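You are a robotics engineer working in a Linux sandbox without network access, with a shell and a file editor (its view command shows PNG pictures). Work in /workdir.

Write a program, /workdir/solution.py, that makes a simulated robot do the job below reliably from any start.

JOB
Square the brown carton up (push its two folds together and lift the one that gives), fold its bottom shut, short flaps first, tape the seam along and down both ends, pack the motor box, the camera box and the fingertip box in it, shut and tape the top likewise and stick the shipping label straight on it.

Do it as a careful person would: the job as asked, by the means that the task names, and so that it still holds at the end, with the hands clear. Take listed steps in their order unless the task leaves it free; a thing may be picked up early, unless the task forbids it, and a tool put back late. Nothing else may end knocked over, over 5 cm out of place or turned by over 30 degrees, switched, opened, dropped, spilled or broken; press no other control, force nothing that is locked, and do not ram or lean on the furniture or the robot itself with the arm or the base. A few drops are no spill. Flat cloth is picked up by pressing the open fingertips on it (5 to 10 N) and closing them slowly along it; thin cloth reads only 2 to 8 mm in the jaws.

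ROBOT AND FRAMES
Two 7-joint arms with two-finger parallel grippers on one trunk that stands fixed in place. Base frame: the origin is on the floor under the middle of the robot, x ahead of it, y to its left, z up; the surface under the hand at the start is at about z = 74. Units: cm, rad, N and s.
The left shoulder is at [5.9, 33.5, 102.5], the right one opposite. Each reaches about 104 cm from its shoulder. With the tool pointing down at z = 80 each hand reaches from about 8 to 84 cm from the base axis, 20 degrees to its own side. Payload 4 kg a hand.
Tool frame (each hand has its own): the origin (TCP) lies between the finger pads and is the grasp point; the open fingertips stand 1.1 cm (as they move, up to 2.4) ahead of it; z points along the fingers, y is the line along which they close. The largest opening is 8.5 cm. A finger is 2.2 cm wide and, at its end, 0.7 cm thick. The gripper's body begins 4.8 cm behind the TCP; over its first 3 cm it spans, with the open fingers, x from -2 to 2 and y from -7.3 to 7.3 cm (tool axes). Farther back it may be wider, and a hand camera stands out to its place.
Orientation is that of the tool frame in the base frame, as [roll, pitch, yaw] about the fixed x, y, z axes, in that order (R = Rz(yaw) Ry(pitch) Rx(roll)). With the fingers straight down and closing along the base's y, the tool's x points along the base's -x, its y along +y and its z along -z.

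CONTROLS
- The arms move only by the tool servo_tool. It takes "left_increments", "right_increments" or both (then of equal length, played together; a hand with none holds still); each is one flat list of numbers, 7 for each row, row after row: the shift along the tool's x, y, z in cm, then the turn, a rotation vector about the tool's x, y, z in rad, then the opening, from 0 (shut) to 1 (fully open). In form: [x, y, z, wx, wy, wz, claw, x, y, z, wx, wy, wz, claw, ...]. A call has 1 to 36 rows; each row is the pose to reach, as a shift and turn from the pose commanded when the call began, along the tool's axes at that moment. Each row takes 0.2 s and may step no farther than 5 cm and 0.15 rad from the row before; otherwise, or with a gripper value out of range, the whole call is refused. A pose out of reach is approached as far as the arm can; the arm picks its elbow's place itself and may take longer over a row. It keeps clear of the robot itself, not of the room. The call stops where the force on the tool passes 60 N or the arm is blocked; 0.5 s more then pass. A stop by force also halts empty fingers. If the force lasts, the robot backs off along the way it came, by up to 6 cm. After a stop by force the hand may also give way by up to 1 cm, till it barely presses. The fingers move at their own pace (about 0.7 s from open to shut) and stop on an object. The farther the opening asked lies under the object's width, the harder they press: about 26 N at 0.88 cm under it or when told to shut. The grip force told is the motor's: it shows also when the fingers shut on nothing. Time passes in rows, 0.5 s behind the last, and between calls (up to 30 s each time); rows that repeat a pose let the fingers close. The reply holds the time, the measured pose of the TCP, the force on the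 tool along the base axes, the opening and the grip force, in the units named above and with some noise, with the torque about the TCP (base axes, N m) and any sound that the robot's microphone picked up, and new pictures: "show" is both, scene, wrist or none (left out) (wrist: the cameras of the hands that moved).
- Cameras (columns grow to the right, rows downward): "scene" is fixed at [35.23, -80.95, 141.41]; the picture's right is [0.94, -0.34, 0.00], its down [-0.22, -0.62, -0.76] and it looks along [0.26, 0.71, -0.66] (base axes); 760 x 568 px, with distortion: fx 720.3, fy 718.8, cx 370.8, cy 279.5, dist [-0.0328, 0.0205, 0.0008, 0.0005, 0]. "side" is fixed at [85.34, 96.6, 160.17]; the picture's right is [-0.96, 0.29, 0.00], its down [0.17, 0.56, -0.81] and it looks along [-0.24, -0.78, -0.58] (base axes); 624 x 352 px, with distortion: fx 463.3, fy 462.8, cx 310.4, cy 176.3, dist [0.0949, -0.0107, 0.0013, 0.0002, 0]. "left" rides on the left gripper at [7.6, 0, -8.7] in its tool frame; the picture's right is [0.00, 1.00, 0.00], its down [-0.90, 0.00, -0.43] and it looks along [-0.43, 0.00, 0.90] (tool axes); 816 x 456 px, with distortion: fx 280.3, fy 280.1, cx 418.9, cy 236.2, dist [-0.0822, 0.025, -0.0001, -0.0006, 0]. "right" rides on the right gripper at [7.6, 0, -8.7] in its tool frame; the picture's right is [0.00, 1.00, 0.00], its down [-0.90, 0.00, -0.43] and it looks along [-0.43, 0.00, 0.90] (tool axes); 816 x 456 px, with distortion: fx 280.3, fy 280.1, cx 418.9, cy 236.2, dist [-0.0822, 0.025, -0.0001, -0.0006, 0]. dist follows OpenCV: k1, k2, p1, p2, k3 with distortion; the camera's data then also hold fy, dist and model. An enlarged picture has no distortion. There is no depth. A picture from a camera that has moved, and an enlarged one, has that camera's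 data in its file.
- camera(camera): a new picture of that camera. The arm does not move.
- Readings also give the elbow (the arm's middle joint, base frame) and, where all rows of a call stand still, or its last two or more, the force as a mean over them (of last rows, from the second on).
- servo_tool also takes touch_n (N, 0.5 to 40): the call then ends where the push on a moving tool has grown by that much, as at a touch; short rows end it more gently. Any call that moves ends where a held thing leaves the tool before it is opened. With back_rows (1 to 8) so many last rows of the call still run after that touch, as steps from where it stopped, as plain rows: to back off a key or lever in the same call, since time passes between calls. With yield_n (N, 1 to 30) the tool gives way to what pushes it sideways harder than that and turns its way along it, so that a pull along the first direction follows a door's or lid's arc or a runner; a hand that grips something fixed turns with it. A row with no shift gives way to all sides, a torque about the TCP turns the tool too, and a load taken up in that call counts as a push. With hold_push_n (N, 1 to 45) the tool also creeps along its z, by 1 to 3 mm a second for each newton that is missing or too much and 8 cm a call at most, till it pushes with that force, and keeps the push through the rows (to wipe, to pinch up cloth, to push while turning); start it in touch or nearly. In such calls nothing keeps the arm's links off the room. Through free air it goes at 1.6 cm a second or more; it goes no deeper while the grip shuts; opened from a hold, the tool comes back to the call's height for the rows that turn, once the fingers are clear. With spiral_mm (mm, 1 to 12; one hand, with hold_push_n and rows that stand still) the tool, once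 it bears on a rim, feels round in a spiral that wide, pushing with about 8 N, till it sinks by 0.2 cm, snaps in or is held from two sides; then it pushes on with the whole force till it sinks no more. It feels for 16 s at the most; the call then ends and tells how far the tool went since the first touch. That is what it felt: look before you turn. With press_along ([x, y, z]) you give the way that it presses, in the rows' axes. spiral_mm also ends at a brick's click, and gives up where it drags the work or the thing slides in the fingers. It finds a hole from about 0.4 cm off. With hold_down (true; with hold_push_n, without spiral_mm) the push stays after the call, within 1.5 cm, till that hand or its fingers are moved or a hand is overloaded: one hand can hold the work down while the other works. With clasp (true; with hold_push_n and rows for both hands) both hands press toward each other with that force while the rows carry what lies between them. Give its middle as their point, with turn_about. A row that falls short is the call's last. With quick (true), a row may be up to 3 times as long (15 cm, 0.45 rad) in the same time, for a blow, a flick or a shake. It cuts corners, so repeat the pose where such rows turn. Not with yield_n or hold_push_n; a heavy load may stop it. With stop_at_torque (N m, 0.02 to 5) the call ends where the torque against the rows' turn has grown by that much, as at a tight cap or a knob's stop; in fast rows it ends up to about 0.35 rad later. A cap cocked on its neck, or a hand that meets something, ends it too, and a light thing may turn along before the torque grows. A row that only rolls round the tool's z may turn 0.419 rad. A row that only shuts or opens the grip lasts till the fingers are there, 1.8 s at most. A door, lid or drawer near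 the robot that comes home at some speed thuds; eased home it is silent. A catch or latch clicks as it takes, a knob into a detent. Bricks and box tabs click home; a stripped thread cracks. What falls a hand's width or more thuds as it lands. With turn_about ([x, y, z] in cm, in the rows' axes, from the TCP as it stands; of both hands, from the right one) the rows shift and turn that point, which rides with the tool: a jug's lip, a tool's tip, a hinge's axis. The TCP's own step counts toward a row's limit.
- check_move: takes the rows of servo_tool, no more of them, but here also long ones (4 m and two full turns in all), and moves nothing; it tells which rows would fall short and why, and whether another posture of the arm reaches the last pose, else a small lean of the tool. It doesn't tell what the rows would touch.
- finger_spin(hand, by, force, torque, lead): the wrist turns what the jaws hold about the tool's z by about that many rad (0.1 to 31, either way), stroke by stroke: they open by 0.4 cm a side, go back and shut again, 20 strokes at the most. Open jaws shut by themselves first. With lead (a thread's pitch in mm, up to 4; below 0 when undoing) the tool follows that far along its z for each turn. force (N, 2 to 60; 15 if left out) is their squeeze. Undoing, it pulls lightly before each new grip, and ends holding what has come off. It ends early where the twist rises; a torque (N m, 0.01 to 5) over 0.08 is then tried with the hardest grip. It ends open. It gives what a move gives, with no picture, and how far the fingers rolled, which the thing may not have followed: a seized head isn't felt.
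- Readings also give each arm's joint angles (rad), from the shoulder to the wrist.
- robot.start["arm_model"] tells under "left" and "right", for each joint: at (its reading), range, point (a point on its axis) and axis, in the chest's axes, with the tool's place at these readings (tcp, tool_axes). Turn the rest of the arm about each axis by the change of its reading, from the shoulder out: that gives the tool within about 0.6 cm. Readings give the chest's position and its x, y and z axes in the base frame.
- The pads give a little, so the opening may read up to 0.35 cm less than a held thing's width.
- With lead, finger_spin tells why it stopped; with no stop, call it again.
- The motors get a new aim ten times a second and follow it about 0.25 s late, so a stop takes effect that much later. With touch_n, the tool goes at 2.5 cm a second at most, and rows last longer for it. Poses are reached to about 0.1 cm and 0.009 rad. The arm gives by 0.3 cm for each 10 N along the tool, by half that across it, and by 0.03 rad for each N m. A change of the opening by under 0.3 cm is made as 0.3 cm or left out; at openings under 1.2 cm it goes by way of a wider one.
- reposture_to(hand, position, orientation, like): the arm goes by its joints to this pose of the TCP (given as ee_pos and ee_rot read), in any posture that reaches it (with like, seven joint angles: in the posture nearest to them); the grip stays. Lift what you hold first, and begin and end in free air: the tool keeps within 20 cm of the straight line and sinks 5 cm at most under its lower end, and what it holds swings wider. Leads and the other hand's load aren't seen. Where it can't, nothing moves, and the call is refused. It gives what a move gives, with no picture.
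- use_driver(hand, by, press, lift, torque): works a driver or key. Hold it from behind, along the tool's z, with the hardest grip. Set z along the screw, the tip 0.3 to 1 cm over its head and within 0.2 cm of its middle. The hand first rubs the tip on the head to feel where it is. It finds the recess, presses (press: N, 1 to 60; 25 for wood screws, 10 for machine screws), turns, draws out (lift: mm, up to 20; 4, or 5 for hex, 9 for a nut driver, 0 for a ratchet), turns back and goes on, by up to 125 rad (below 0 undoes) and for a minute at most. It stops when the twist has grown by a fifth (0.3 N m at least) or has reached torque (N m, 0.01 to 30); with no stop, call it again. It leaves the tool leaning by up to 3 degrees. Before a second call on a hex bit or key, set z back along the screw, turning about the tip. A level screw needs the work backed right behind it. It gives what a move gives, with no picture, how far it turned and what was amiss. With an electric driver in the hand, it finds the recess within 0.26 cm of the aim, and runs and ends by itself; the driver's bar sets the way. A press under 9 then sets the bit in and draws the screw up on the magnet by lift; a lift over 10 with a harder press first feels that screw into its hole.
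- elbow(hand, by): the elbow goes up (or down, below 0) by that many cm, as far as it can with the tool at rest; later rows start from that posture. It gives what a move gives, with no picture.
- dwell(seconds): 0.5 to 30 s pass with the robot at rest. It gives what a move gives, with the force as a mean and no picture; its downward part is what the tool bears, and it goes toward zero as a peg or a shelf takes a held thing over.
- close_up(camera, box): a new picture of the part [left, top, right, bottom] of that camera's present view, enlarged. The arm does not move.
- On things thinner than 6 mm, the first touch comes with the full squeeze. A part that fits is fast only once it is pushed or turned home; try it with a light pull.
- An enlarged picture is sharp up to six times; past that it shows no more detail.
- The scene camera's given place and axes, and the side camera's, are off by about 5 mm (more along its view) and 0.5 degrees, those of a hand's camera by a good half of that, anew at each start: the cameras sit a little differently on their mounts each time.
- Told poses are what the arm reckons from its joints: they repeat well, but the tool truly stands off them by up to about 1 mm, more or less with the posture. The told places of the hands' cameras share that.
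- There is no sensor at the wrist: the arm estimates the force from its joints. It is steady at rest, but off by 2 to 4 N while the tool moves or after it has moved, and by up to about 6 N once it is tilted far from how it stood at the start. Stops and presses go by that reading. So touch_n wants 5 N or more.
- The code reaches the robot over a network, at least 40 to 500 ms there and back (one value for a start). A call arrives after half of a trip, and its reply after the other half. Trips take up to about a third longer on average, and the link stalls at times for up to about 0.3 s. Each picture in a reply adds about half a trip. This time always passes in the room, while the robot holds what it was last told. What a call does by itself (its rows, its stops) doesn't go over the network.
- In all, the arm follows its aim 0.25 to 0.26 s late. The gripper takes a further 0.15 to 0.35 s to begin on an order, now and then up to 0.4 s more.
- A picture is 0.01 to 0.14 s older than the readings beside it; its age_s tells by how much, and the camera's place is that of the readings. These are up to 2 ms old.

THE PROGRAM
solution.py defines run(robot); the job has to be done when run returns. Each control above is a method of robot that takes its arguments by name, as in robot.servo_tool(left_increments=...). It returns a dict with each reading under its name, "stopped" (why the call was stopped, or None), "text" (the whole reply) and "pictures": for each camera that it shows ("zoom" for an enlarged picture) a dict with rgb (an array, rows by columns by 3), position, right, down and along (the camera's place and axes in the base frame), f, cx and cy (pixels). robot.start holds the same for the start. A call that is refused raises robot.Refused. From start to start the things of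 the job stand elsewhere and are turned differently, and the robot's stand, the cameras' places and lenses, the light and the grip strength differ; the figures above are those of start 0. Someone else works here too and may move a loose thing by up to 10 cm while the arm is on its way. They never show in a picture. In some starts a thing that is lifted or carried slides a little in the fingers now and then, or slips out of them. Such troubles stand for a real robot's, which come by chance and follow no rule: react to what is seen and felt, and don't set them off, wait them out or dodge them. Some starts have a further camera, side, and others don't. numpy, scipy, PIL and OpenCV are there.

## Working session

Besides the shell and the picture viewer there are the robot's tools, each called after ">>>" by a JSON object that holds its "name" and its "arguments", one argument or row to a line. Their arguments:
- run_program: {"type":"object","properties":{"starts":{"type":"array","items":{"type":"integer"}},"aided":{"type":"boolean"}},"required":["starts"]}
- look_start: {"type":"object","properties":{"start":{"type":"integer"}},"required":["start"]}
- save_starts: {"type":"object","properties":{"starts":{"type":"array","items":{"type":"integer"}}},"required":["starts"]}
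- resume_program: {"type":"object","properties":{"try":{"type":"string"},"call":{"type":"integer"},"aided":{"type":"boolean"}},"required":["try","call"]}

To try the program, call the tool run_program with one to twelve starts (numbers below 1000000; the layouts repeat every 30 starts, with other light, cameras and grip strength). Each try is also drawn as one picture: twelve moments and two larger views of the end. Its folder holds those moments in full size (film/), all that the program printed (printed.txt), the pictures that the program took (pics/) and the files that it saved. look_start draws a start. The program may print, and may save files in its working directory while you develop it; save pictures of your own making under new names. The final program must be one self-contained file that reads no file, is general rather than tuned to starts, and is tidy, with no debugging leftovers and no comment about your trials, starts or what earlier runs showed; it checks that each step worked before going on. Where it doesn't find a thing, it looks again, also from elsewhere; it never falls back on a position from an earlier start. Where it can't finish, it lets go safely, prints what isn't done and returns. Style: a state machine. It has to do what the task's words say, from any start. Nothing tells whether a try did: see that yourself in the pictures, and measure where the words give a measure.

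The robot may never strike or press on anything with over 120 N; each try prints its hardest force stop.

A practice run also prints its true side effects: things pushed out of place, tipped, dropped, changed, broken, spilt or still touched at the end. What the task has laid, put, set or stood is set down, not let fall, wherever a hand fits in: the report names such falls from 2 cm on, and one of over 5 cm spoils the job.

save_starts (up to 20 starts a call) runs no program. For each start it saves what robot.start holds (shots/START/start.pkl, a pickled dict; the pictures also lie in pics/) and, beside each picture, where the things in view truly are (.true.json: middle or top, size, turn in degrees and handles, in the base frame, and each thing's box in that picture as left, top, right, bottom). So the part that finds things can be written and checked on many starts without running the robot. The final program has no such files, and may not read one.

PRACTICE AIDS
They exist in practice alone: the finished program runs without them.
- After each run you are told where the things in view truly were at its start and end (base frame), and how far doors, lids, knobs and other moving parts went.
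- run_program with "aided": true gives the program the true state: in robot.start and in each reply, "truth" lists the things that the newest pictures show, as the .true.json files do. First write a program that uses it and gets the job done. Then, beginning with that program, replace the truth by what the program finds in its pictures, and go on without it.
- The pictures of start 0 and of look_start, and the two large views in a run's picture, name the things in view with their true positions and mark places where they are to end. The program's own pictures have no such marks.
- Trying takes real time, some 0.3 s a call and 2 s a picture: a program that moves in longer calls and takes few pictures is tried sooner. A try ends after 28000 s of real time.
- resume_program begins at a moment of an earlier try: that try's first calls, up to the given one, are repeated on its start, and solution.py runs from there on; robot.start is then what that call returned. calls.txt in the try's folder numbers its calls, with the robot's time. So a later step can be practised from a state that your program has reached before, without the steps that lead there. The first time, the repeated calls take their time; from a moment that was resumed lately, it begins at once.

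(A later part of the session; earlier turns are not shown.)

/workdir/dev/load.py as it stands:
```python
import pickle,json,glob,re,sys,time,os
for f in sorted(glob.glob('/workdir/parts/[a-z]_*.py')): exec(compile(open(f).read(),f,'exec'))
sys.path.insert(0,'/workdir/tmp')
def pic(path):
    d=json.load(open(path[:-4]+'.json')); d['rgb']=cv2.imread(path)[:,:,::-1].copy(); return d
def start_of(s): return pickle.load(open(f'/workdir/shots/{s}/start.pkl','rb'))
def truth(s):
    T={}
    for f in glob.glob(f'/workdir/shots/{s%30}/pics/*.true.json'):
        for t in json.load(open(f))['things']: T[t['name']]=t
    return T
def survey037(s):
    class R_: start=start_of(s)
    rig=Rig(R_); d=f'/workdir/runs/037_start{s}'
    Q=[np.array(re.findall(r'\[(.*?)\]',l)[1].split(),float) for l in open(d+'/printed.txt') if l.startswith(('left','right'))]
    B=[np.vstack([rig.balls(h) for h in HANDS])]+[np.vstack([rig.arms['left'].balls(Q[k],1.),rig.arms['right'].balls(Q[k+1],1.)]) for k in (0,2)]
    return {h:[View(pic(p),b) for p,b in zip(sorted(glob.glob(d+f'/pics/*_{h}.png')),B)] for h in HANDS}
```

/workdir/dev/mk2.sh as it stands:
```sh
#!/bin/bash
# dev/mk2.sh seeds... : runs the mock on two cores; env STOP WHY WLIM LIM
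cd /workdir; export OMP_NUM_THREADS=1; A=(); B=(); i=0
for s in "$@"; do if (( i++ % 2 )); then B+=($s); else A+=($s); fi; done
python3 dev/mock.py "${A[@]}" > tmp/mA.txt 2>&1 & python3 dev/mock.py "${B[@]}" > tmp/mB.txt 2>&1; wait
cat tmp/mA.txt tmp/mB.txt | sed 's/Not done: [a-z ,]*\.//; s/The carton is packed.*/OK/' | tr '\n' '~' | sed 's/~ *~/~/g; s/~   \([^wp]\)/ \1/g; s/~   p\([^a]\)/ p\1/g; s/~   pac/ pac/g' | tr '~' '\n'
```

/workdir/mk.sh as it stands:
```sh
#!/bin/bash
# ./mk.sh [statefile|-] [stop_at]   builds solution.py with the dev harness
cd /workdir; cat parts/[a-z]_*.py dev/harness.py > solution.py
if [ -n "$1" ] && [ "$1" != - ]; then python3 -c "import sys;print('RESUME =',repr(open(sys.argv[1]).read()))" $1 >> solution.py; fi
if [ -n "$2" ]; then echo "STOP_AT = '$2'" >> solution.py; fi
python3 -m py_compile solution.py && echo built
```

```bash
cd /workdir; cp -r parts parts_044; ./mk.sh; cat dev/mock.py | head -150; (LIM=4.5 nohup dev/mk2.sh $(seq 0 29) > tmp/mock_all.txt 2>&1 &) ; sleep 5
```

```text
built
# kinematic mock: plans everything on a layout, believing every step
exec(open('/workdir/dev/load.py').read())
import traceback
class Refused(Exception): pass
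class Mock:
    Refused=Refused
    def __init__(s,start):
        s.start=start; s.arms={h:Arm(start['arm_model'][h],np.array(start['chest position']),np.array(start['chest axes'])) for h in HANDS}
        s.q={h:np.array(start[h+'_joint angles']) for h in HANDS}; s.w={h:8.5 for h in HANDS}; s.cmd={h:s.fk(h) for h in HANDS}; s.t=0; s.calls=0; s.job=None; s.least=(99,)
    def fk(s,h):
        p,R,_,_=s.arms[h].forward(s.q[h][None]); return p[0],R[0]
    def reply(s):
        r={'stopped':None,'text':'','clock':s.t}; s.calls+=1
        for h in HANDS:
            p,R=s.fk(h); r.update({h+'_ee_pos':p,h+'_ee_rot':Rotation.from_matrix(R).as_euler('xyz'),h+'_force':np.zeros(3),h+'_gripper_width':s.w[h],h+'_joint angles':s.q[h]})
        return r
    def servo_tool(s,left_increments=None,right_increments=None,**k):
        for h,inc in (('left',left_increments),('right',right_increments)):
            if inc is None: continue
            rows=np.array(inc).reshape(-1,7); p0,R0=s.cmd[h]; assert len(rows)<=36
            if np.linalg.norm(np.diff(np.vstack([np.zeros(3),rows[:,:3]]),axis=0),axis=1).max()>5: raise Refused('step')
            for r in rows:
                p,R=p0+R0@r[:3],R0@Rotation.from_rotvec(r[3:6]).as_matrix()
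                s.q[h]=s.arms[h].solve(p[None],R[None],s.q[h][None],2)[0][0]
            s.q[h]=s.arms[h].solve(p[None],R[None],s.q[h][None],2)[0][0]
            s.cmd[h]=p,R; s.w[h]=max(r[6]*8.5,s.job.jaw(h))
        s.t+=.8+.2*len(rows); return s.reply()
    def dwell(s,seconds): s.t+=seconds; return s.reply()
    def reposture_to(s,hand,position,orientation,like):
        s.t+=1.3+np.abs(np.array(like)-s.q[hand]).max()/.45; s.q[hand]=np.array(like); s.cmd[hand]=s.fk(hand); return s.reply()
def layout(s):
    T=truth(s); P={}
    mt=next((T['masking tape']['centre'] for _ in [0] if 'masking tape' in T),None)
    if mt is None:
        mt={0:(63.5,32),1:(48.5,22),5:(48.5,27),14:(58.5,22),23:(68.5,22),19:(53.5,32)}[s%30]
    for n in BOXES: P[n]=Place(*T[n]['centre'][:2],T[n]['yaw'])
    L=T['shipping label']; P['label']=P['feeder']=Place(*L['centre'][:2],L['yaw']+90)
    P['gun']=Place(mt[0]-7.6,mt[1]-86.6,10); P['tape roll']=Place(*mt[:2],0)
    C=T['brown carton']; yaw=C['yaw']+90; c=np.array(C['centre'])-yawed(yaw)[:,1]*9.1
    return P,Carton(c[0],c[1],yaw,0,FLAT,0,0,0,0,False),mt
class MockJob(Job):
    def __init__(s,robot,seed,verbose):
        super().__init__(robot); s.seed=seed; robot.job=s; s.log=[]; s.verbose=verbose; s.state=None; s.want=None
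    def jaw(s,h):
        n=s.held.get(h) or (s.want if s.want and s.want[0]==h else (0,None))[1]
        return {None:0,'gun':2,'label':.04,**{k:v[1] for k,v in BOXES.items()}}[n]
    def survey(s):
        global from_above,search
        s.places,s.carton,mt=layout(s.seed); g=s.places['gun']; rg=np.random.default_rng(s.seed)
        front=g.x-22; leaflet=Place(g.x+19.3+(0 if s.seed<30 else rg.uniform(0,5)),g.y+31.6+(0 if s.seed<30 else rg.uniform(-8,8)),0)
        while s.carton.gaps([s.carton[:3]],bench_of(front,leaflet).blocks)[0][0]<.3: leaflet=leaflet._replace(x=leaflet.x+.5)
        s.bench=bench_of(front,leaflet)
        s.rig.play({h:[above(s.rig.aim[h],max(0,107-s.rig.aim[h].p[2]))] for h in HANDS})
        return 'place_flat'
    def snap(s,*a,**k): return None
    def watch(s,*g,**k):
        s.look({h:sights(s.carton.centre,s.carton.yaw+SIDE[h]*105,52,42) for h in HANDS if h not in s.held}); return []
    def confirm(s,*h): pass
    def see(s,n,v): return True
    def measure_grip(s): return True
    def bear(s,*a): return 0
    def lies_inside(s,n,v): s.packed[n]=s.places.pop(n); return True
    def pick(s,h,n,*a):
        s.want=(h,n); super().pick(h,n,*a); s.want=None
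    def fetch_gun(s):
        s.want=('right','gun'); r=super().fetch_gun(); s.want=None; return r
    def take_label(s):
        s.want=('left','label'); r=super().take_label(); s.want=None; return r
if __name__=='__main__': tape_shows=lambda *a:True
if __name__=="__main__": as_tape_tells=lambda v,c:c
if __name__=='__main__': label_on=lambda v,c:Place(0,0,c.yaw+90)
def instrument(job):
    begin=job.rig.begin; travel=job.rig.travel
    def tr(hand,plan,blocks):
        if len(plan.path)>1:
            st=[f.name for f in traceback.extract_stack() if f.name in Job.__dict__ and f.name not in('run','start','carry','pick')]
            job.log.append('%s.%s%d:%.1f'%(st[-1],hand[0],plan.index,plan.cost))
        return travel(hand,plan,blocks)
    job.rig.travel=tr
    st=job.station
    def station(roll,*w):
        n=len(_N); c=st(roll,*w); job.log.append('@%d(%.0f,%.0f,%.0f)%s'%(roll,c.x,c.y,c.yaw,[round(float(x)) if x<99 else 99 for x in _N[n:]])); return c
    job.station=station
_N=[]; _co=cost_of
def cost_of(*p):
    _N.append(_co(*p)); return _N[-1]
_rate=Rig.rate
def rate_why(rig,hand,options,blocks,load=NO_LOAD,beside=None,tried=24):
    P=_rate(rig,hand,options,blocks,load,beside,tried)
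    who=[f.name for f in traceback.extract_stack() if f.name in Job.__dict__][-1:]
    W=os.environ.get('WHY')
    if W and who and who[0] in W.split(',') and (not P or P[0].cost>float(os.environ.get('WLIM',5))):
        arm=rig.arms[hand]; dense=[path[:1]+[pose for a,b in zip(path,path[1:]) for pose in between(a,b,3)] for _,path in options]
        p,R,op=(np.array([[pose[f] for pose in path] for path in dense],float) for f in range(3))
        index,Q=arm.follow(p,R,np.arange(len(options)),rig.posture(hand))
        reach=np.linalg.norm(p-R[...,2]*31-arm.shoulder,axis=-1)
        if not len(index): print('   why',who,hand,'no IK; reach',reach.min(1).max().round(),reach.max(1).min().round()); return P
        B=arm.balls(Q,op[index],load); g=rig.room(hand,B,blocks); gb=np.min([gap_to_balls(B[:,k],beside) for k in range(0,B.shape[1],3)],0)-.3 if beside is not None else np.full(len(g),99)
        k=(crowding(np.minimum(g.min(1),gb),3)+arm.strain(Q).max(1)).argmin(); st=g[k].argmin()
        G=np.array([gap_to_blocks(B[k,st][:,None],[b]) for b in blocks]); bi,ba=np.unravel_index(G.argmin(),G.shape)
        print('   why',who,hand,'cost',P and round(P[0].cost,1),'opt',index[k],'gap %.1f step %.1f'%(g[k,st],st/3),'block %.1f'%G.min(),blocks[bi].centre.round(),(2*blocks[bi].half).round(),'ball',ba,B[k,st,ba].round(),'beside %.1f strain %.1f'%(gb[k],arm.strain(Q[k]).max()),'reach %.0f-%.0f'%(reach[index[k]].min(),reach[index[k]].max()), Q[k][arm.strain(Q[k]).argmax()].round(1))
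    return P
Rig.rate=rate_why
_pair=Rig.pair
def pair_why(plans):
    try: return _pair(plans)
    except Trouble: b=None
    who=[f.name for f in traceback.extract_stack() if f.name in Job.__dict__][-1:]
    if b is None and who[0] in os.environ.get('WHY','').split(',') and all(plans.values()):
        g,l,r=max(((gap_to_balls(l.balls,r.balls).min(),l,r) for l,r in product(*(varied(plans[h]) for h in HANDS))),key=lambda t:t[0])
        k=gap_to_balls(l.balls,r.balls).argmin(); d=np.linalg.norm(l.balls[k,:,None,:3]-r.balls[k,None,:,:3],axis=-1)-l.balls[k,:,None,3]-r.balls[k,None,:,3]
        i,j=np.unravel_index(d.argmin(),d.shape); print('   pair',who,'gap %.1f step %.1f'%(g,k/3),'opts',l.index,r.index,'costs %.1f %.1f'%(l.cost,r.cost),'balls',i,j,l.balls[k,i].round())
    raise Trouble('pair')
Rig.pair=staticmethod(pair_why)
if __name__=='__main__':
    lim=float(os.environ.get('LIM',0))
    for seed in map(int,sys.argv[1:]):
        t=time.time(); m=Mock(start_of(seed%30)); job=MockJob(m,seed,0); instrument(job); print('==',seed,end=' ')
        job.troubles=type('T',(Counter,),{'__missing__':lambda s,k:9})()
        if os.environ.get('STOP'): setattr(job,os.environ['STOP'],lambda:None)
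        job.run()
        print('  ',' '.join(l for l in job.log if l[0]=='@' or float(l.split(':')[1])>lim)); print('   sim %.0f s, %d calls, cpu %.0f'%(m.t,m.calls,time.time()-t),flush=True)
```

>>> {"name": "run_program", "arguments": {
  "starts": [0,3,7,11,17,21],
  "aided": true
}}

```text
start 0: the program ran to its end; ended at 1163 s after 504 calls; force stops 0; side effects: none; picture: runs/044_start0/film.png
truly, at the start (base frame, cm): brown carton middle [61.8, -15.9, 74.2], turned -95.0 degrees; motor box middle [43.8, 5.2, 76.0], turned -66.0 degrees; brown carton inside top [57.3, -15.5, 83.4], turned -95.0 degrees; camera box middle [43.2, 29.3, 75.7], turned -32.0 degrees; fingertip box middle [45.1, 17.0, 75.5], turned 45.0 degrees; shipping label middle [65.6, 15.8, 81.5], turned -83.0 degrees; brown carton left bottom flap middle [52.7, -13.2, 74.9], turned to 0.0 degrees (shut 90.0, open 0.0); brown carton front bottom flap middle [52.1, -15.0, 74.2], turned to 0.0 degrees (shut 90.0, open 0.0); brown carton back bottom flap middle [50.6, -33.2, 75.2], turned to 0.0 degrees (shut 90.0, open 0.0); brown carton right bottom flap middle [50.8, -35.1, 74.5], turned to -0.0 degrees (shut 90.0, open 0.0); brown carton left wall middle [62.0, -14.0, 74.9], turned to 2.0 degrees (shut 90.0, open 0.0); brown carton back wall middle [60.2, -34.0, 75.2], turned to 178.0 degrees (shut 90.0, open 0.0); brown carton right wall middle [60.0, -35.9, 74.5], turned to 2.0 degrees (shut 90.0, open 0.0); label feeder middle [68.2, 16.1, 77.7], turned -83.0 degrees; brown carton left top flap middle [71.2, -14.8, 74.9], turned to 0.0 degrees (shut 90.0, open 0.0); brown carton front top flap middle [71.4, -16.7, 74.2], turned to 0.0 degrees (shut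 90.0, open 0.0)
truly, at the end (base frame, cm): brown carton middle [59.6, -16.0, 79.2], turned -76.0 degrees; motor box middle [53.4, -14.2, 76.7], turned 14.0 degrees; brown carton inside top [50.6, -18.3, 74.8], turned -76.0 degrees; camera box middle [45.9, -16.1, 76.5], turned -167.0 degrees; fingertip box middle [53.3, -21.1, 76.2], turned 14.0 degrees; shipping label middle [54.1, -17.4, 84.5], turned -166.0 degrees; brown carton right top flap middle [52.2, -24.8, 83.9], turned to 89.9 degrees (shut 90.0, open 0.0); brown carton back top flap middle [46.2, -19.7, 84.3], turned to 90.1 degrees (shut 90.0, open 0.0); brown carton right wall middle [53.4, -29.3, 79.2], turned to 88.9 degrees (shut 90.0, open 0.0); red tape gun middle [55.8, -54.8, 76.9], turned 9.0 degrees; brown carton back wall middle [41.7, -20.8, 79.2], turned to 91.1 degrees (shut 90.0, open 0.0); brown carton front top flap middle [55.1, -17.1, 84.3], turned to 90.2 degrees (shut 90.0, open 0.0); brown carton left top flap middle [49.1, -12.0, 83.9], turned to 89.9 degrees (shut 90.0, open 0.0); masking tape middle [63.5, 32.0, 75.2], turned -90.0 degrees
truly, parts that move: brown carton left bottom flap turns from 90 (shut) to 0 (open) degrees: 0 at the start, 0 to 161.7 on the way, 89.7 at the end; brown carton front bottom flap turns from 90 (shut) to 0 (open) degrees: 0 at the start, -0.1 to 90.4 on the way, 90 at the end; brown carton back bottom flap turns from 90 (shut) to 0 (open) degrees: 0 at the start, 0 to 90.4 on the way, 90 at the end; brown carton right bottom flap turns from 90 (shut) to 0 (open) degrees: -0 at the start, -0 to 157.9 on the way, 89.7 at the end; brown carton left wall turns from 90 (shut) to 0 (open) degrees: 2 at the start, 2 to 135 on the way, 88.9 at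 the end; brown carton back wall turns from 90 (shut) to 0 (open) degrees: 178 at the start, 45 to 178 on the way, 91.1 at the end; brown carton right wall turns from 90 (shut) to 0 (open) degrees: 2 at the start, 2 to 135 on the way, 88.9 at the end; brown carton left top flap turns from 90 (shut) to 0 (open) degrees: 0 at the start, 0 to 112.3 on the way, 89.9 at the end
pack: the camera box has been moved
The carton is packed, taped and labelled.

start 3: the program ran to its end; ended at 1362 s after 546 calls; force stops 0; side effects: none; picture: runs/044_start3/film.png
truly, at the start (base frame, cm): brown carton middle [59.2, -23.9, 74.2], turned -88.0 degrees; motor box middle [39.1, 3.6, 76.0], turned -106.0 degrees; brown carton inside top [54.8, -24.1, 83.4], turned -88.0 degrees; camera box middle [43.4, 16.1, 75.7], turned 116.0 degrees; fingertip box middle [51.5, -2.5, 75.5], turned 63.0 degrees; shipping label middle [64.0, 3.0, 81.5], turned -90.0 degrees; brown carton back bottom flap middle [50.2, -42.4, 75.2], turned to 0.0 degrees (shut 90.0, open 0.0); brown carton right bottom flap middle [50.7, -44.3, 74.5], turned to -0.0 degrees (shut 90.0, open 0.0); brown carton back wall middle [59.9, -42.1, 75.2], turned to 178.0 degrees (shut 90.0, open 0.0); brown carton right wall middle [60.0, -44.0, 74.5], turned to 2.0 degrees (shut 90.0, open 0.0); masking tape middle [63.5, 22.0, 75.2], turned -90.0 degrees; brown carton front bottom flap middle [49.5, -24.3, 74.2], turned to 0.0 degrees (shut 90.0, open 0.0); brown carton left bottom flap middle [49.9, -22.3, 74.9], turned to 0.0 degrees (shut 90.0, open 0.0); label feeder middle [66.6, 3.0, 77.7], turned -90.0 degrees; brown carton back top flap middle [69.6, -41.7, 75.2], turned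 to 0.0 degrees (shut 90.0, open 0.0); brown carton left wall middle [59.1, -22.0, 74.9], turned to 2.0 degrees (shut 90.0, open 0.0)
truly, at the end (base frame, cm): brown carton middle [59.5, -25.7, 79.2], turned -76.0 degrees; motor box middle [53.3, -23.6, 76.7], turned 14.0 degrees; brown carton inside top [50.5, -27.9, 74.8], turned -76.0 degrees; camera box middle [45.6, -25.8, 76.5], turned 13.0 degrees; fingertip box middle [53.0, -30.6, 76.2], turned -166.0 degrees; shipping label middle [54.0, -27.2, 84.5], turned -166.0 degrees; brown carton right top flap middle [52.0, -34.6, 83.9], turned to 89.9 degrees (shut 90.0, open 0.0); brown carton back top flap middle [46.1, -29.6, 84.3], turned to 90.1 degrees (shut 90.0, open 0.0); brown carton right wall middle [53.2, -39.0, 79.2], turned to 87.9 degrees (shut 90.0, open 0.0); brown carton back wall middle [41.6, -30.7, 79.2], turned to 92.1 degrees (shut 90.0, open 0.0); brown carton front top flap middle [55.0, -26.8, 84.3], turned to 90.2 degrees (shut 90.0, open 0.0); brown carton left top flap middle [49.2, -21.8, 83.9], turned to 89.9 degrees (shut 90.0, open 0.0); brown carton right bottom flap middle [52.0, -34.6, 74.5], turned to 89.7 degrees (shut 90.0, open 0.0); brown carton back bottom flap middle [46.1, -29.6, 74.2], turned to 90.0 degrees (shut 90.0, open 0.0); red tape gun middle [55.7, -64.7, 76.9], turned 9.0 degrees; brown carton left wall middle [47.9, -17.3, 79.2], turned to 87.9 degrees (shut 90.0, open 0.0)
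truly, parts that move: brown carton back bottom flap turns from 90 (shut) to 0 (open) degrees: 0 at the start, -1.2 to 90.5 on the way, 90 at the end; brown carton right bottom flap turns from 90 (shut) to 0 (open) degrees: -0 at the start, -0 to 162.7 on the way, 89.7 at the end; brown carton back wall turns from 90 (shut) to 0 (open) degrees: 178 at the start, 45 to 178 on the way, 92.1 at the end; brown carton right wall turns from 90 (shut) to 0 (open) degrees: 2 at the start, 2 to 135 on the way, 87.9 at the end; brown carton front bottom flap turns from 90 (shut) to 0 (open) degrees: 0 at the start, -0.9 to 90.4 on the way, 90 at the end; brown carton left bottom flap turns from 90 (shut) to 0 (open) degrees: 0 at the start, 0 to 160.2 on the way, 89.7 at the end; brown carton back top flap turns from 90 (shut) to 0 (open) degrees: 0 at the start, -0.2 to 90.3 on the way, 90.1 at the end; brown carton left wall turns from 90 (shut) to 0 (open) degrees: 2 at the start, 2 to 135 on the way, 87.9 at the end
turn: stopped in row 3 (left hand): the held thing left the tool; the commanded pose is now the measured one
tape: stopped in row 11 (right hand): the arm was blocked (forearm on the robot's body); the commanded pose is
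The carton is packed, taped and labelled.

start 7: the program ran to its end; ended at 236 s after 77 calls; force stops 0; side effects: none; picture: runs/044_start7/film.png
truly, at the start (base frame, cm): brown carton middle [62.0, -17.2, 74.2], turned -109.0 degrees; motor box middle [51.1, 2.2, 76.0], turned -108.0 degrees; brown carton inside top [57.8, -15.7, 83.4], turned -109.0 degrees; camera box middle [54.7, 18.5, 75.7], turned 121.0 degrees; fingertip box middle [62.1, 2.8, 75.5], turned 98.0 degrees; shipping label middle [70.5, 7.3, 81.5], turned -83.0 degrees; brown carton back bottom flap middle [46.8, -31.2, 75.2], turned to 0.0 degrees (shut 90.0, open 0.0); brown carton left bottom flap middle [53.8, -12.3, 74.9], turned to 0.0 degrees (shut 90.0, open 0.0); brown carton front bottom flap middle [52.8, -14.0, 74.2], turned to 0.0 degrees (shut 90.0, open 0.0); brown carton right bottom flap middle [46.6, -33.1, 74.5], turned to -0.0 degrees (shut 90.0, open 0.0); brown carton back wall middle [56.0, -34.4, 75.2], turned to 178.0 degrees (shut 90.0, open 0.0); brown carton left wall middle [62.6, -15.4, 74.9], turned to 2.0 degrees (shut 90.0, open 0.0); brown carton right wall middle [55.3, -36.2, 74.5], turned to 2.0 degrees (shut 90.0, open 0.0); masking tape middle [68.5, 27.0, 75.2], turned -90.0 degrees; brown carton back top flap middle [65.1, -37.6, 75.2], turned to 0.0 degrees (shut 90.0, open 0.0)
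truly, at the end (base frame, cm): brown carton middle [54.5, -20.0, 74.2], turned -91.0 degrees; motor box middle [51.1, 2.2, 76.0], turned -108.0 degrees; brown carton inside top [50.0, -19.9, 83.5], turned -91.0 degrees; camera box middle [54.7, 18.5, 75.7], turned 121.0 degrees; fingertip box middle [62.1, 2.8, 75.5], turned 98.0 degrees; shipping label middle [70.5, 7.3, 81.5], turned -83.0 degrees; brown carton right bottom flap middle [45.1, -30.6, 83.4], turned to 0.0 degrees (shut 90.0, open 0.0); brown carton back bottom flap middle [44.8, -18.9, 92.7], turned to 0.0 degrees (shut 90.0, open 0.0); brown carton right wall middle [54.4, -30.7, 83.5], turned to 92.8 degrees (shut 90.0, open 0.0); brown carton back wall middle [54.5, -19.0, 92.7], turned to 87.2 degrees (shut 90.0, open 0.0); brown carton right top flap middle [63.6, -30.8, 83.4], turned to 0.0 degrees (shut 90.0, open 0.0); brown carton back top flap middle [64.2, -19.1, 92.7], turned to 0.0 degrees (shut 90.0, open 0.0); red tape gun middle [60.9, -59.6, 76.9], turned 10.0 degrees
truly, parts that move: brown carton back bottom flap turns from 90 (shut) to 0 (open) degrees: 0 at the start, 0 to 0 on the way, 0 at the end; brown carton left bottom flap turns from 90 (shut) to 0 (open) degrees: 0 at the start, 0 to 0 on the way, 0 at the end; brown carton front bottom flap turns from 90 (shut) to 0 (open) degrees: 0 at the start, -0.1 to 0 on the way, -0 at the end; brown carton right bottom flap turns from 90 (shut) to 0 (open) degrees: -0 at the start, -0 to -0 on the way, 0 at the end; brown carton back wall turns from 90 (shut) to 0 (open) degrees: 178 at the start, 45 to 178 on the way, 87.2 at the end; brown carton left wall turns from 90 (shut) to 0 (open) degrees: 2 at the start, 2 to 135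 on the way, 92.8 at the end; brown carton right wall turns from 90 (shut) to 0 (open) degrees: 2 at the start, 2 to 135 on the way, 92.8 at the end; brown carton back top flap turns from 90 (shut) to 0 (open) degrees: 0 at the start, 0 to 0 on the way, 0 at the end
turn: there is no place to work on the carton
turn: there is no place to work on the carton
turn: there is no place to work on the carton
turn: there is no place to work on the carton
Not done: fold the bottom shut, tape the bottom, pack the motor box, pack the camera box, pack the fingertip b

start 11: the program ran to its end; ended at 1175 s after 468 calls; force stops 0; side effects: none; picture: runs/044_start11/film.png
truly, at the start (base frame, cm): brown carton middle [36.3, -21.3, 74.2], turned -92.0 degrees; motor box middle [33.4, 4.5, 76.0], turned 90.0 degrees; brown carton inside top [31.9, -21.1, 83.4], turned -92.0 degrees; camera box middle [41.6, 19.5, 75.7], turned 35.0 degrees; fingertip box middle [47.2, 9.6, 75.5], turned 7.0 degrees; shipping label middle [53.6, -2.2, 81.5], turned -95.0 degrees; brown carton back top flap middle [45.2, -39.9, 75.2], turned to 0.0 degrees (shut 90.0, open 0.0); label feeder middle [56.1, -2.4, 77.7], turned -95.0 degrees; masking tape middle [53.5, 22.0, 75.2], turned -90.0 degrees; brown carton back wall middle [35.6, -39.5, 75.2], turned to 178.0 degrees (shut 90.0, open 0.0); brown carton right top flap middle [44.8, -41.8, 74.5], turned to -0.0 degrees (shut 90.0, open 0.0); brown carton left top flap middle [45.7, -19.8, 74.9], turned to 0.0 degrees (shut 90.0, open 0.0); brown carton front top flap middle [46.0, -21.7, 74.2], turned to 0.0 degrees (shut 90.0, open 0.0); brown carton right wall middle [35.5, -41.4, 74.5], turned to 2.0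 degrees (shut 90.0, open 0.0); brown carton left wall middle [36.4, -19.4, 74.9], turned to 2.0 degrees (shut 90.0, open 0.0); brown carton back bottom flap middle [25.9, -39.1, 75.2], turned to 0.0 degrees (shut 90.0, open 0.0)
truly, at the end (base frame, cm): brown carton middle [64.2, -24.2, 79.2], turned -79.0 degrees; motor box middle [58.2, -21.9, 76.7], turned -168.0 degrees; brown carton inside top [55.1, -25.9, 74.8], turned -79.0 degrees; camera box middle [50.2, -23.8, 76.5], turned -170.0 degrees; fingertip box middle [55.8, -29.4, 76.2], turned -169.0 degrees; shipping label middle [53.6, -2.2, 81.5], turned -95.0 degrees; brown carton back top flap middle [49.7, -27.6, 87.1], turned to 53.1 degrees (shut 90.0, open 0.0); brown carton right top flap middle [56.2, -32.7, 84.0], turned to 89.0 degrees (shut 90.0, open 0.0); brown carton back wall middle [46.1, -28.2, 79.2], turned to 92.1 degrees (shut 90.0, open 0.0); brown carton right wall middle [57.2, -37.2, 79.2], turned to 87.9 degrees (shut 90.0, open 0.0); brown carton front top flap middle [60.7, -24.8, 87.3], turned to 49.5 degrees (shut 90.0, open 0.0); red tape gun middle [45.9, -64.7, 76.9], turned 10.0 degrees; brown carton left top flap middle [54.1, -19.7, 84.0], turned to 88.9 degrees (shut 90.0, open 0.0); brown carton right bottom flap middle [56.2, -32.7, 74.5], turned to 89.8 degrees (shut 90.0, open 0.0); brown carton back bottom flap middle [50.6, -27.4, 74.2], turned to 90.0 degrees (shut 90.0, open 0.0)
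truly, parts that move: brown carton back top flap turns from 90 (shut) to 0 (open) degrees: 0 at the start, 0 to 90.2 on the way, 53.1 at the end; brown carton back wall turns from 90 (shut) to 0 (open) degrees: 178 at the start, 45 to 178 on the way, 92.1 at the end; brown carton right top flap turns from 90 (shut) to 0 (open) degrees: -0 at the start, -0 to 114 on the way, 89 at the end; brown carton left top flap turns from 90 (shut) to 0 (open) degrees: 0 at the start, 0 to 112.7 on the way, 88.9 at the end; brown carton front top flap turns from 90 (shut) to 0 (open) degrees: 0 at the start, 0 to 90.2 on the way, 49.5 at the end; brown carton right wall turns from 90 (shut) to 0 (open) degrees: 2 at the start, 2 to 135 on the way, 87.9 at the end; brown carton left wall turns from 90 (shut) to 0 (open) degrees: 2 at the start, 2 to 135 on the way, 87.9 at the end; brown carton back bottom flap turns from 90 (shut) to 0 (open) degrees: 0 at the start, 0 to 90.5 on the way, 90 at the end
fetch_gun: there is no place to work on the carton
fetch_gun: there is no place to work on the carton
fetch_gun: there is no place to work on the carton
fetch_gun: there is no place to work on the carton
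Not done: tape the top, stick the label on.

start 17: the program ran to its end; ended at 1396 s after 537 calls; force stops 0; side effects: none; picture: runs/044_start17/film.png
truly, at the start (base frame, cm): brown carton middle [47.5, -15.9, 74.2], turned -90.0 degrees; motor box middle [34.8, 15.4, 76.0], turned -173.0 degrees; brown carton inside top [43.0, -15.9, 83.4], turned -90.0 degrees; camera box middle [37.1, 24.5, 75.7], turned 124.0 degrees; fingertip box middle [47.4, 11.3, 75.5], turned -44.0 degrees; shipping label middle [59.0, 8.0, 81.5], turned -90.0 degrees; label feeder middle [61.6, 8.0, 77.7], turned -90.0 degrees; masking tape middle [58.5, 27.0, 75.2], turned -90.0 degrees; brown carton back wall middle [47.5, -34.1, 75.2], turned to 178.0 degrees (shut 90.0, open 0.0); brown carton right wall middle [47.5, -36.0, 74.5], turned to 2.0 degrees (shut 90.0, open 0.0); brown carton back bottom flap middle [37.8, -34.1, 75.2], turned to 0.0 degrees (shut 90.0, open 0.0); brown carton back top flap middle [57.2, -34.1, 75.2], turned to 0.0 degrees (shut 90.0, open 0.0); brown carton left wall middle [47.5, -14.0, 74.9], turned to 2.0 degrees (shut 90.0, open 0.0); brown carton right bottom flap middle [38.2, -36.0, 74.5], turned to -0.0 degrees (shut 90.0, open 0.0); brown carton right top flap middle [56.8, -36.0, 74.5], turned to -0.0 degrees (shut 90.0, open 0.0); brown carton left bottom flap middle [38.2, -14.0, 74.9], turned to 0.0 degrees (shut 90.0, open 0.0)
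truly, at the end (base frame, cm): brown carton middle [57.2, -17.7, 79.2], turned -75.0 degrees; motor box middle [50.5, -15.9, 76.7], turned 16.0 degrees; brown carton inside top [48.3, -20.1, 74.8], turned -75.0 degrees; camera box middle [43.2, -17.7, 76.5], turned 14.0 degrees; fingertip box middle [50.7, -22.7, 76.2], turned -165.0 degrees; shipping label middle [51.6, -19.5, 84.5], turned -166.0 degrees; brown carton right top flap middle [49.9, -26.7, 83.9], turned to 89.9 degrees (shut 90.0, open 0.0); brown carton back top flap middle [43.9, -21.8, 84.3], turned to 90.1 degrees (shut 90.0, open 0.0); brown carton right wall middle [51.2, -31.2, 79.2], turned to 88.4 degrees (shut 90.0, open 0.0); red tape gun middle [50.7, -59.7, 76.9], turned 9.0 degrees; brown carton back wall middle [39.4, -22.9, 79.2], turned to 91.6 degrees (shut 90.0, open 0.0); brown carton front top flap middle [52.8, -18.9, 84.3], turned to 90.2 degrees (shut 90.0, open 0.0); brown carton right bottom flap middle [49.9, -26.7, 74.5], turned to 89.7 degrees (shut 90.0, open 0.0); brown carton left top flap middle [46.7, -14.0, 83.9], turned to 89.9 degrees (shut 90.0, open 0.0); masking tape middle [58.5, 27.0, 75.2], turned -90.0 degrees; brown carton back bottom flap middle [43.9, -21.8, 74.2], turned to 90.0 degrees (shut 90.0, open 0.0)
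truly, parts that move: brown carton back wall turns from 90 (shut) to 0 (open) degrees: 178 at the start, 45 to 178 on the way, 91.6 at the end; brown carton right wall turns from 90 (shut) to 0 (open) degrees: 2 at the start, 2 to 135 on the way, 88.4 at the end; brown carton back bottom flap turns from 90 (shut) to 0 (open) degrees: 0 at the start, 0 to 90.4 on the way, 90 at the end; brown carton back top flap turns from 90 (shut) to 0 (open) degrees: 0 at the start, 0 to 90.4 on the way, 90.1 at the end; brown carton left wall turns from 90 (shut) to 0 (open) degrees: 2 at the start, 2 to 135 on the way, 88.4 at the end; brown carton right bottom flap turns from 90 (shut) to 0 (open) degrees: -0 at the start, -0 to 159.8 on the way, 89.7 at the end; brown carton right top flap turns from 90 (shut) to 0 (open) degrees: -0 at the start, -0 to 114.1 on the way, 89.9 at the end; brown carton left bottom flap turns from 90 (shut) to 0 (open) degrees: 0 at the start, 0 to 160.2 on the way, 89.7 at the end
The carton is packed, taped and labelled.

start 21: the program ran to its end; ended at 1280 s after 558 calls; force stops 0; side effects: none; picture: runs/044_start21/film.png
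truly, at the start (base frame, cm): brown carton middle [47.5, -20.9, 74.2], turned -90.0 degrees; motor box middle [33.8, 16.3, 76.0], turned 133.0 degrees; brown carton inside top [43.0, -20.9, 83.4], turned -90.0 degrees; camera box middle [49.1, 10.2, 75.7], turned -54.0 degrees; fingertip box middle [47.2, -4.9, 75.5], turned 34.0 degrees; shipping label middle [59.0, 3.0, 81.5], turned -90.0 degrees; label feeder middle [61.6, 3.0, 77.7], turned -90.0 degrees; brown carton left wall middle [47.5, -19.0, 74.9], turned to 2.0 degrees (shut 90.0, open 0.0); brown carton back wall middle [47.5, -39.1, 75.2], turned to 178.0 degrees (shut 90.0, open 0.0); brown carton left bottom flap middle [38.2, -19.0, 74.9], turned to 0.0 degrees (shut 90.0, open 0.0); brown carton front bottom flap middle [37.8, -20.9, 74.2], turned to 0.0 degrees (shut 90.0, open 0.0); brown carton left top flap middle [56.8, -19.0, 74.9], turned to 0.0 degrees (shut 90.0, open 0.0); brown carton front top flap middle [57.2, -20.9, 74.2], turned to 0.0 degrees (shut 90.0, open 0.0); masking tape middle [58.5, 22.0, 75.2], turned -90.0 degrees; brown carton back bottom flap middle [37.8, -39.1, 75.2], turned to 0.0 degrees (shut 90.0, open 0.0); brown carton right wall middle [47.5, -41.0, 74.5], turned to 2.0 degrees (shut 90.0, open 0.0)
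truly, at the end (base frame, cm): brown carton middle [57.2, -21.5, 79.2], turned -75.0 degrees; motor box middle [50.9, -20.1, 76.7], turned -165.0 degrees; brown carton inside top [48.3, -24.0, 74.8], turned -75.0 degrees; camera box middle [43.4, -22.3, 76.5], turned -165.0 degrees; fingertip box middle [51.0, -26.9, 76.2], turned -165.0 degrees; shipping label middle [51.9, -23.3, 84.5], turned -164.0 degrees; brown carton right top flap middle [49.9, -30.7, 83.9], turned to 89.9 degrees (shut 90.0, open 0.0); brown carton back top flap middle [43.9, -25.8, 84.3], turned to 90.1 degrees (shut 90.0, open 0.0); brown carton right wall middle [51.3, -35.1, 79.2], turned to 88.0 degrees (shut 90.0, open 0.0); brown carton front top flap middle [52.7, -22.8, 84.3], turned to 90.1 degrees (shut 90.0, open 0.0); brown carton back wall middle [39.5, -27.0, 79.2], turned to 92.0 degrees (shut 90.0, open 0.0); brown carton left top flap middle [46.7, -17.9, 83.9], turned to 89.9 degrees (shut 90.0, open 0.0); red tape gun middle [50.1, -64.8, 76.9], turned 8.0 degrees; brown carton back bottom flap middle [43.9, -25.8, 74.2], turned to 90.0 degrees (shut 90.0, open 0.0)
truly, parts that move: brown carton left wall turns from 90 (shut) to 0 (open) degrees: 2 at the start, 2 to 135 on the way, 88 at the end; brown carton back wall turns from 90 (shut) to 0 (open) degrees: 178 at the start, 45 to 178 on the way, 92 at the end; brown carton left bottom flap turns from 90 (shut) to 0 (open) degrees: 0 at the start, 0 to 160.4 on the way, 89.7 at the end; brown carton front bottom flap turns from 90 (shut) to 0 (open) degrees: 0 at the start, -1.5 to 90.4 on the way, 90 at the end; brown carton left top flap turns from 90 (shut) to 0 (open) degrees: 0 at the start, 0 to 112.5 on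 the way, 89.9 at the end; brown carton front top flap turns from 90 (shut) to 0 (open) degrees: 0 at the start, 0 to 90.3 on the way, 90.1 at the end; brown carton back bottom flap turns from 90 (shut) to 0 (open) degrees: 0 at the start, -1.5 to 90.4 on the way, 90 at the end; brown carton right wall turns from 90 (shut) to 0 (open) degrees: 2 at the start, 2 to 135 on the way, 88 at the end
pack: the camera box is not in the jaws
The carton is packed, taped and labelled.
```

View /workdir/runs/044_start0/film.png

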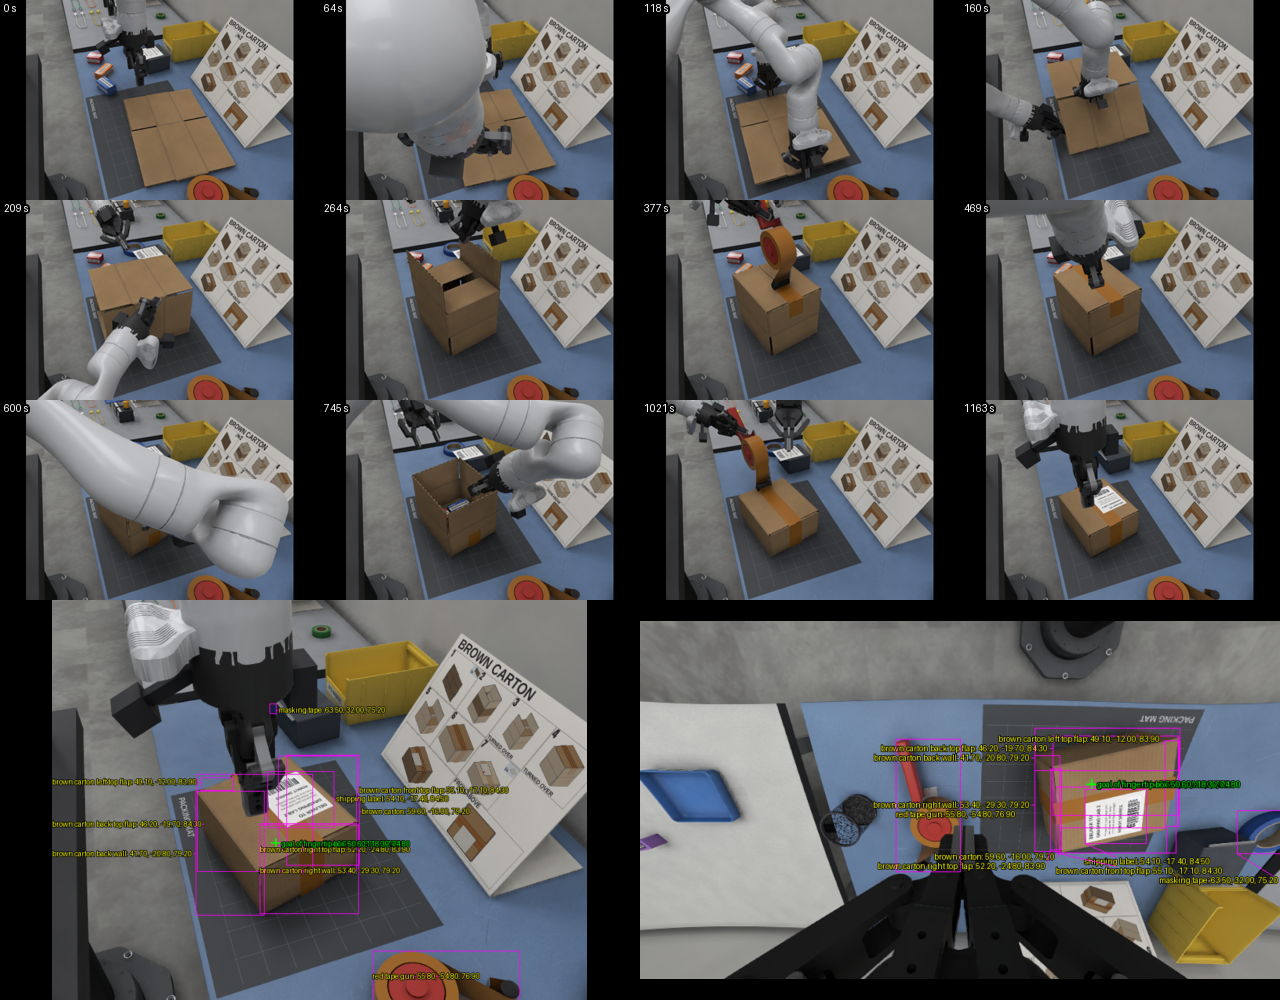

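```bash
cd /workdir; cat tmp/mock_all.txt | cut -c1-420; ls runs/044_start0 runs/044_start0/film
```

```text
== 0 OK @90(50,-18,16)[13] @0(50,-18,16)[2] @-90(50,-18,16)[23, 28, 99, 99, 99, 99, 99, 99] sim 888 s, 323 calls, cpu 77
== 2 OK @90(50,-18,16)[13] @0(48,-18,16)[2] @-90(50,-18,16)[23, 27, 99, 99, 99, 99, 26, 99] pull_free.l2:4.7 sim 913 s, 340 calls, cpu 82
== 4 square: the left arm finds no way there 
   sim 75 s, 26 calls, cpu 108
== 6 OK @90(52,-16,16)[99, 99, 14, 99, 99, 99, 99, 99] @0(44,-32,8)[1, 1, 1, 1, 1, 1, 1, 1] @-90(52,-30,16)[31, 99, 99, 99, 99, 99, 99, 99] sim 821 s, 318 calls, cpu 102
== 8 OK @90(50,-28,16)[17, 99, 99, 99, 99, 99, 99, 99] @0(48,-28,8)[2] @-90(52,-22,16)[35, 31, 99, 99, 28, 99, 99, 99] sim 897 s, 342 calls, cpu 94
== 10 OK @90(44,-24,16)[99, 13] @0(42,-24,0)[4, 4, 8, 3] @-90(48,-12,16)[99, 34, 34, 41, 99, 99, 24, 99] sim 909 s, 340 calls, cpu 138
== 12 OK @90(48,-20,8)[17, 99, 99, 99, 99, 99, 15, 99] hold_down.l35:6.2 @0(48,-26,8)[1] @-90(50,-20,16)[33, 33, 99, 99, 99, 99, 23, 99] pack.r0:4.9 sim 909 s, 334 calls, cpu 128
== 14 OK @90(44,-22,16)[18, 15, 99, 16, 99, 11, 99, 11] @0(44,-28,16)[3] @-90(44,-28,8)[99, 32, 99, 99, 99, 99, 32, 99] fold_top.l3:4.7 tape.r0:6.6 sim 907 s, 344 calls, cpu 109
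== 16 square: the left arm finds no way there 
   sim 72 s, 24 calls, cpu 29
== 18 square: the left arm finds no way there 
   sim 75 s, 26 calls, cpu 28
== 20 OK @90(50,-18,16)[99, 18, 14, 99, 99, 99, 99, 99] @0(46,-26,8)[2] @-90(50,-18,16)[26, 27, 99, 22, 99, 99, 38, 99] sim 900 s, 337 calls, cpu 91
== 22 OK @90(40,-24,16)[14, 12] @0(42,-26,8)[1] @-90(48,-24,16)[29, 99, 23, 99, 40, 33, 99, 99] sim 879 s, 336 calls, cpu 108
== 24 fold_top: there is no place to work on the carton @90(44,-26,16)[14, 19, 99, 13] @0(46,-28,8)[1] @-90(46,-26,16)[27, 99, 35, 99, 99, 99, 31, 99] sim 617 s, 235 calls, cpu 151
== 26 OK @90(46,-24,8)[12] @0(42,-24,8)[3] @-90(48,-20,16)[34, 99, 25, 99, 99, 99, 99, 99] sim 906 s, 335 calls, cpu 130
== 28 OK @90(44,-24,16)[99, 13] @0(42,-24,0)[5, 4, 9, 3] @-90(48,-12,16)[99, 34, 99, 40, 24, 99, 99, 99] sim 890 s, 331 calls, cpu 82
== 1 square: the left arm finds no way there
clearing away: the left arm cannot get out of the way square.l1:6.5 sim 120 s, 44 calls, cpu 55
== 3 OK @90(50,-28,16)[19, 99, 99, 99, 18, 99, 99, 99] @0(50,-28,16)[2] @0(46,-28,8)[99, 4] @-90(48,-22,8)[30, 99, 99, 31, 29, 99, 99, 99] sim 902 s, 344 calls, cpu 97
== 5 place_flat: there is no room to open the carton 
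   sim 9 s, 4 calls, cpu 25
== 7 OK @90(54,-18,16)[24, 99, 99, 99, 16, 99, 99, 99] @0(48,-24,8)[2] @-90(54,-24,16)[29, 99, 99, 99, 36, 99, 99, 99] sim 923 s, 338 calls, cpu 185
== 9 turn: there is no place to work on the carton @90(54,-18,16)[16, 99, 99, 99, 99, 99, 99, 99] @0(50,-18,16)[3] sim 387 s, 136 calls, cpu 64
== 11 OK @90(38,-24,8)[19, 15, 16, 99, 20, 10, 99, 12] @0(42,-28,8)[2] @-90(50,-24,16)[34, 38, 28, 99, 99, 99, 99, 99] pack.r0:5.3 sim 921 s, 341 calls, cpu 165
== 13 OK @90(42,-22,16)[15, 13] @0(42,-22,8)[3] @-90(48,-16,16)[31, 31, 24, 99, 99, 99, 99, 33] sim 906 s, 338 calls, cpu 120
== 15 OK @90(46,-20,8)[13] @0(42,-20,8)[3] @-90(48,-16,16)[27, 28, 99, 23, 99, 99, 99, 99] sim 869 s, 333 calls, cpu 119
== 17 OK @90(48,-20,16)[12] @0(46,-20,8)[2] @-90(48,-20,16)[22, 30, 99, 99, 99, 99, 34, 99] sim 904 s, 326 calls, cpu 80
== 19 square: the left arm finds no way there 
   sim 71 s, 24 calls, cpu 30
== 21 OK @90(48,-22,16)[18, 19, 99, 18, 9, 99, 13] @0(46,-28,16)[2] @-90(46,-28,8)[99, 32, 99, 45, 99, 99, 99, 44] sim 871 s, 337 calls, cpu 95
== 23 turn: there is no place to work on the carton @90(54,-22,16)[99, 99, 99, 99, 20, 99, 99, 99] hold_down.l46:7.4 @0(52,-28,8)[2] sim 428 s, 146 calls, cpu 76
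== 25 OK @90(50,-18,16)[13] @0(46,-18,8)[3] @-90(52,-14,16)[29, 30, 99, 99, 40, 99, 99, 24] stow.l0:5.1 sim 858 s, 324 calls, cpu 133
== 27 OK square.l1:6.6 @90(42,-22,8)[11] @0(38,-22,8)[3] @-90(46,-26,16)[99, 35, 39, 99, 99, 99, 27, 99] sim 945 s, 349 calls, cpu 128
== 29 OK @90(48,-18,16)[11] @0(46,-20,8)[2] @-90(48,-18,16)[22, 32, 99, 99, 99, 99, 99, 99] sim 919 s, 344 calls, cpu 91
runs/044_start0:
balls_001.npy
balls_002.npy
balls_003.npy
balls_004.npy
balls_005.npy
balls_006.npy
balls_007.npy
balls_008.npy
balls_009.npy
balls_010.npy
balls_011.npy
balls_012.npy
balls_013.npy
balls_014.npy
balls_015.npy
balls_016.npy
balls_017.npy
balls_018.npy
balls_019.npy
balls_020.npy
balls_021.npy
balls_022.npy
balls_023.npy
balls_024.npy
balls_025.npy
balls_026.npy
balls_027.npy
balls_028.npy
balls_029.npy
balls_030.npy
balls_031.npy
balls_032.npy
balls_033.npy
balls_034.npy
balls_035.npy
balls_036.npy
balls_037.npy
balls_038.npy
balls_039.npy
balls_040.npy
balls_041.npy
balls_042.npy
balls_043.npy
balls_044.npy
balls_045.npy
balls_046.npy
balls_047.npy
balls_048.npy
balls_049.npy
balls_050.npy
balls_051.npy
balls_052.npy
balls_053.npy
balls_054.npy
balls_055.npy
balls_056.npy
balls_057.npy
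balls_058.npy
balls_059.npy
balls_060.npy
balls_061.npy
balls_062.npy
balls_063.npy
balls_064.npy
balls_065.npy
balls_066.npy
balls_067.npy
balls_068.npy
balls_069.npy
balls_070.npy
balls_071.npy
balls_072.npy
balls_073.npy
balls_074.npy
balls_075.npy
balls_076.npy
balls_077.npy
balls_078.npy
balls_079.npy
balls_080.npy
balls_081.npy
balls_082.npy
balls_083.npy
balls_084.npy
balls_085.npy
balls_086.npy
balls_087.npy
balls_088.npy
balls_089.npy
balls_090.npy
balls_091.npy
balls_092.npy
balls_093.npy
balls_094.npy
balls_095.npy
balls_096.npy
balls_097.npy
balls_098.npy
balls_099.npy
balls_100.npy
balls_101.npy
balls_102.npy
balls_103.npy
balls_104.npy
balls_105.npy
balls_106.npy
calls.txt
film
film.png
log.txt
pics
printed.txt
solution.py
state_000_survey.txt
state_015_place_flat.txt
state_024_place_flat.txt
state_028_open_up.txt
state_039_square.txt
state_059_square.txt
state_065_turn.txt
state_078_turn.txt
state_082_fold_short.txt
state_093_fold_short.txt
state_097_fold_bottom.txt
state_106_fold_bottom.txt
state_110_fetch_gun.txt
state_119_tape.txt
state_164_return_gun.txt
state_173_check_tape.txt
state_182_turn.txt
state_198_turn.txt
state_216_turn.txt
state_220_pack.txt
state_230_stow.txt
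state_240_pack.txt
state_252_pack.txt
state_266_stow.txt
state_279_pack.txt
state_296_stow.txt
state_306_fold_short.txt
state_306_pack.txt
state_319_fold_short.txt
state_323_fold_top.txt
state_340_fold_top.txt
state_346_fetch_gun.txt
state_355_tape.txt
state_401_tape.txt
state_448_return_gun.txt
state_458_check_tape.txt
state_462_take_label.txt
state_474_lay_label.txt
state_489_press_label.txt

runs/044_start0/film:
00_0s.png
01_64s.png
02_118s.png
03_160s.png
04_209s.png
05_264s.png
06_377s.png
07_469s.png
08_600s.png
09_745s.png
10_1021s.png
11_1163s.png
```

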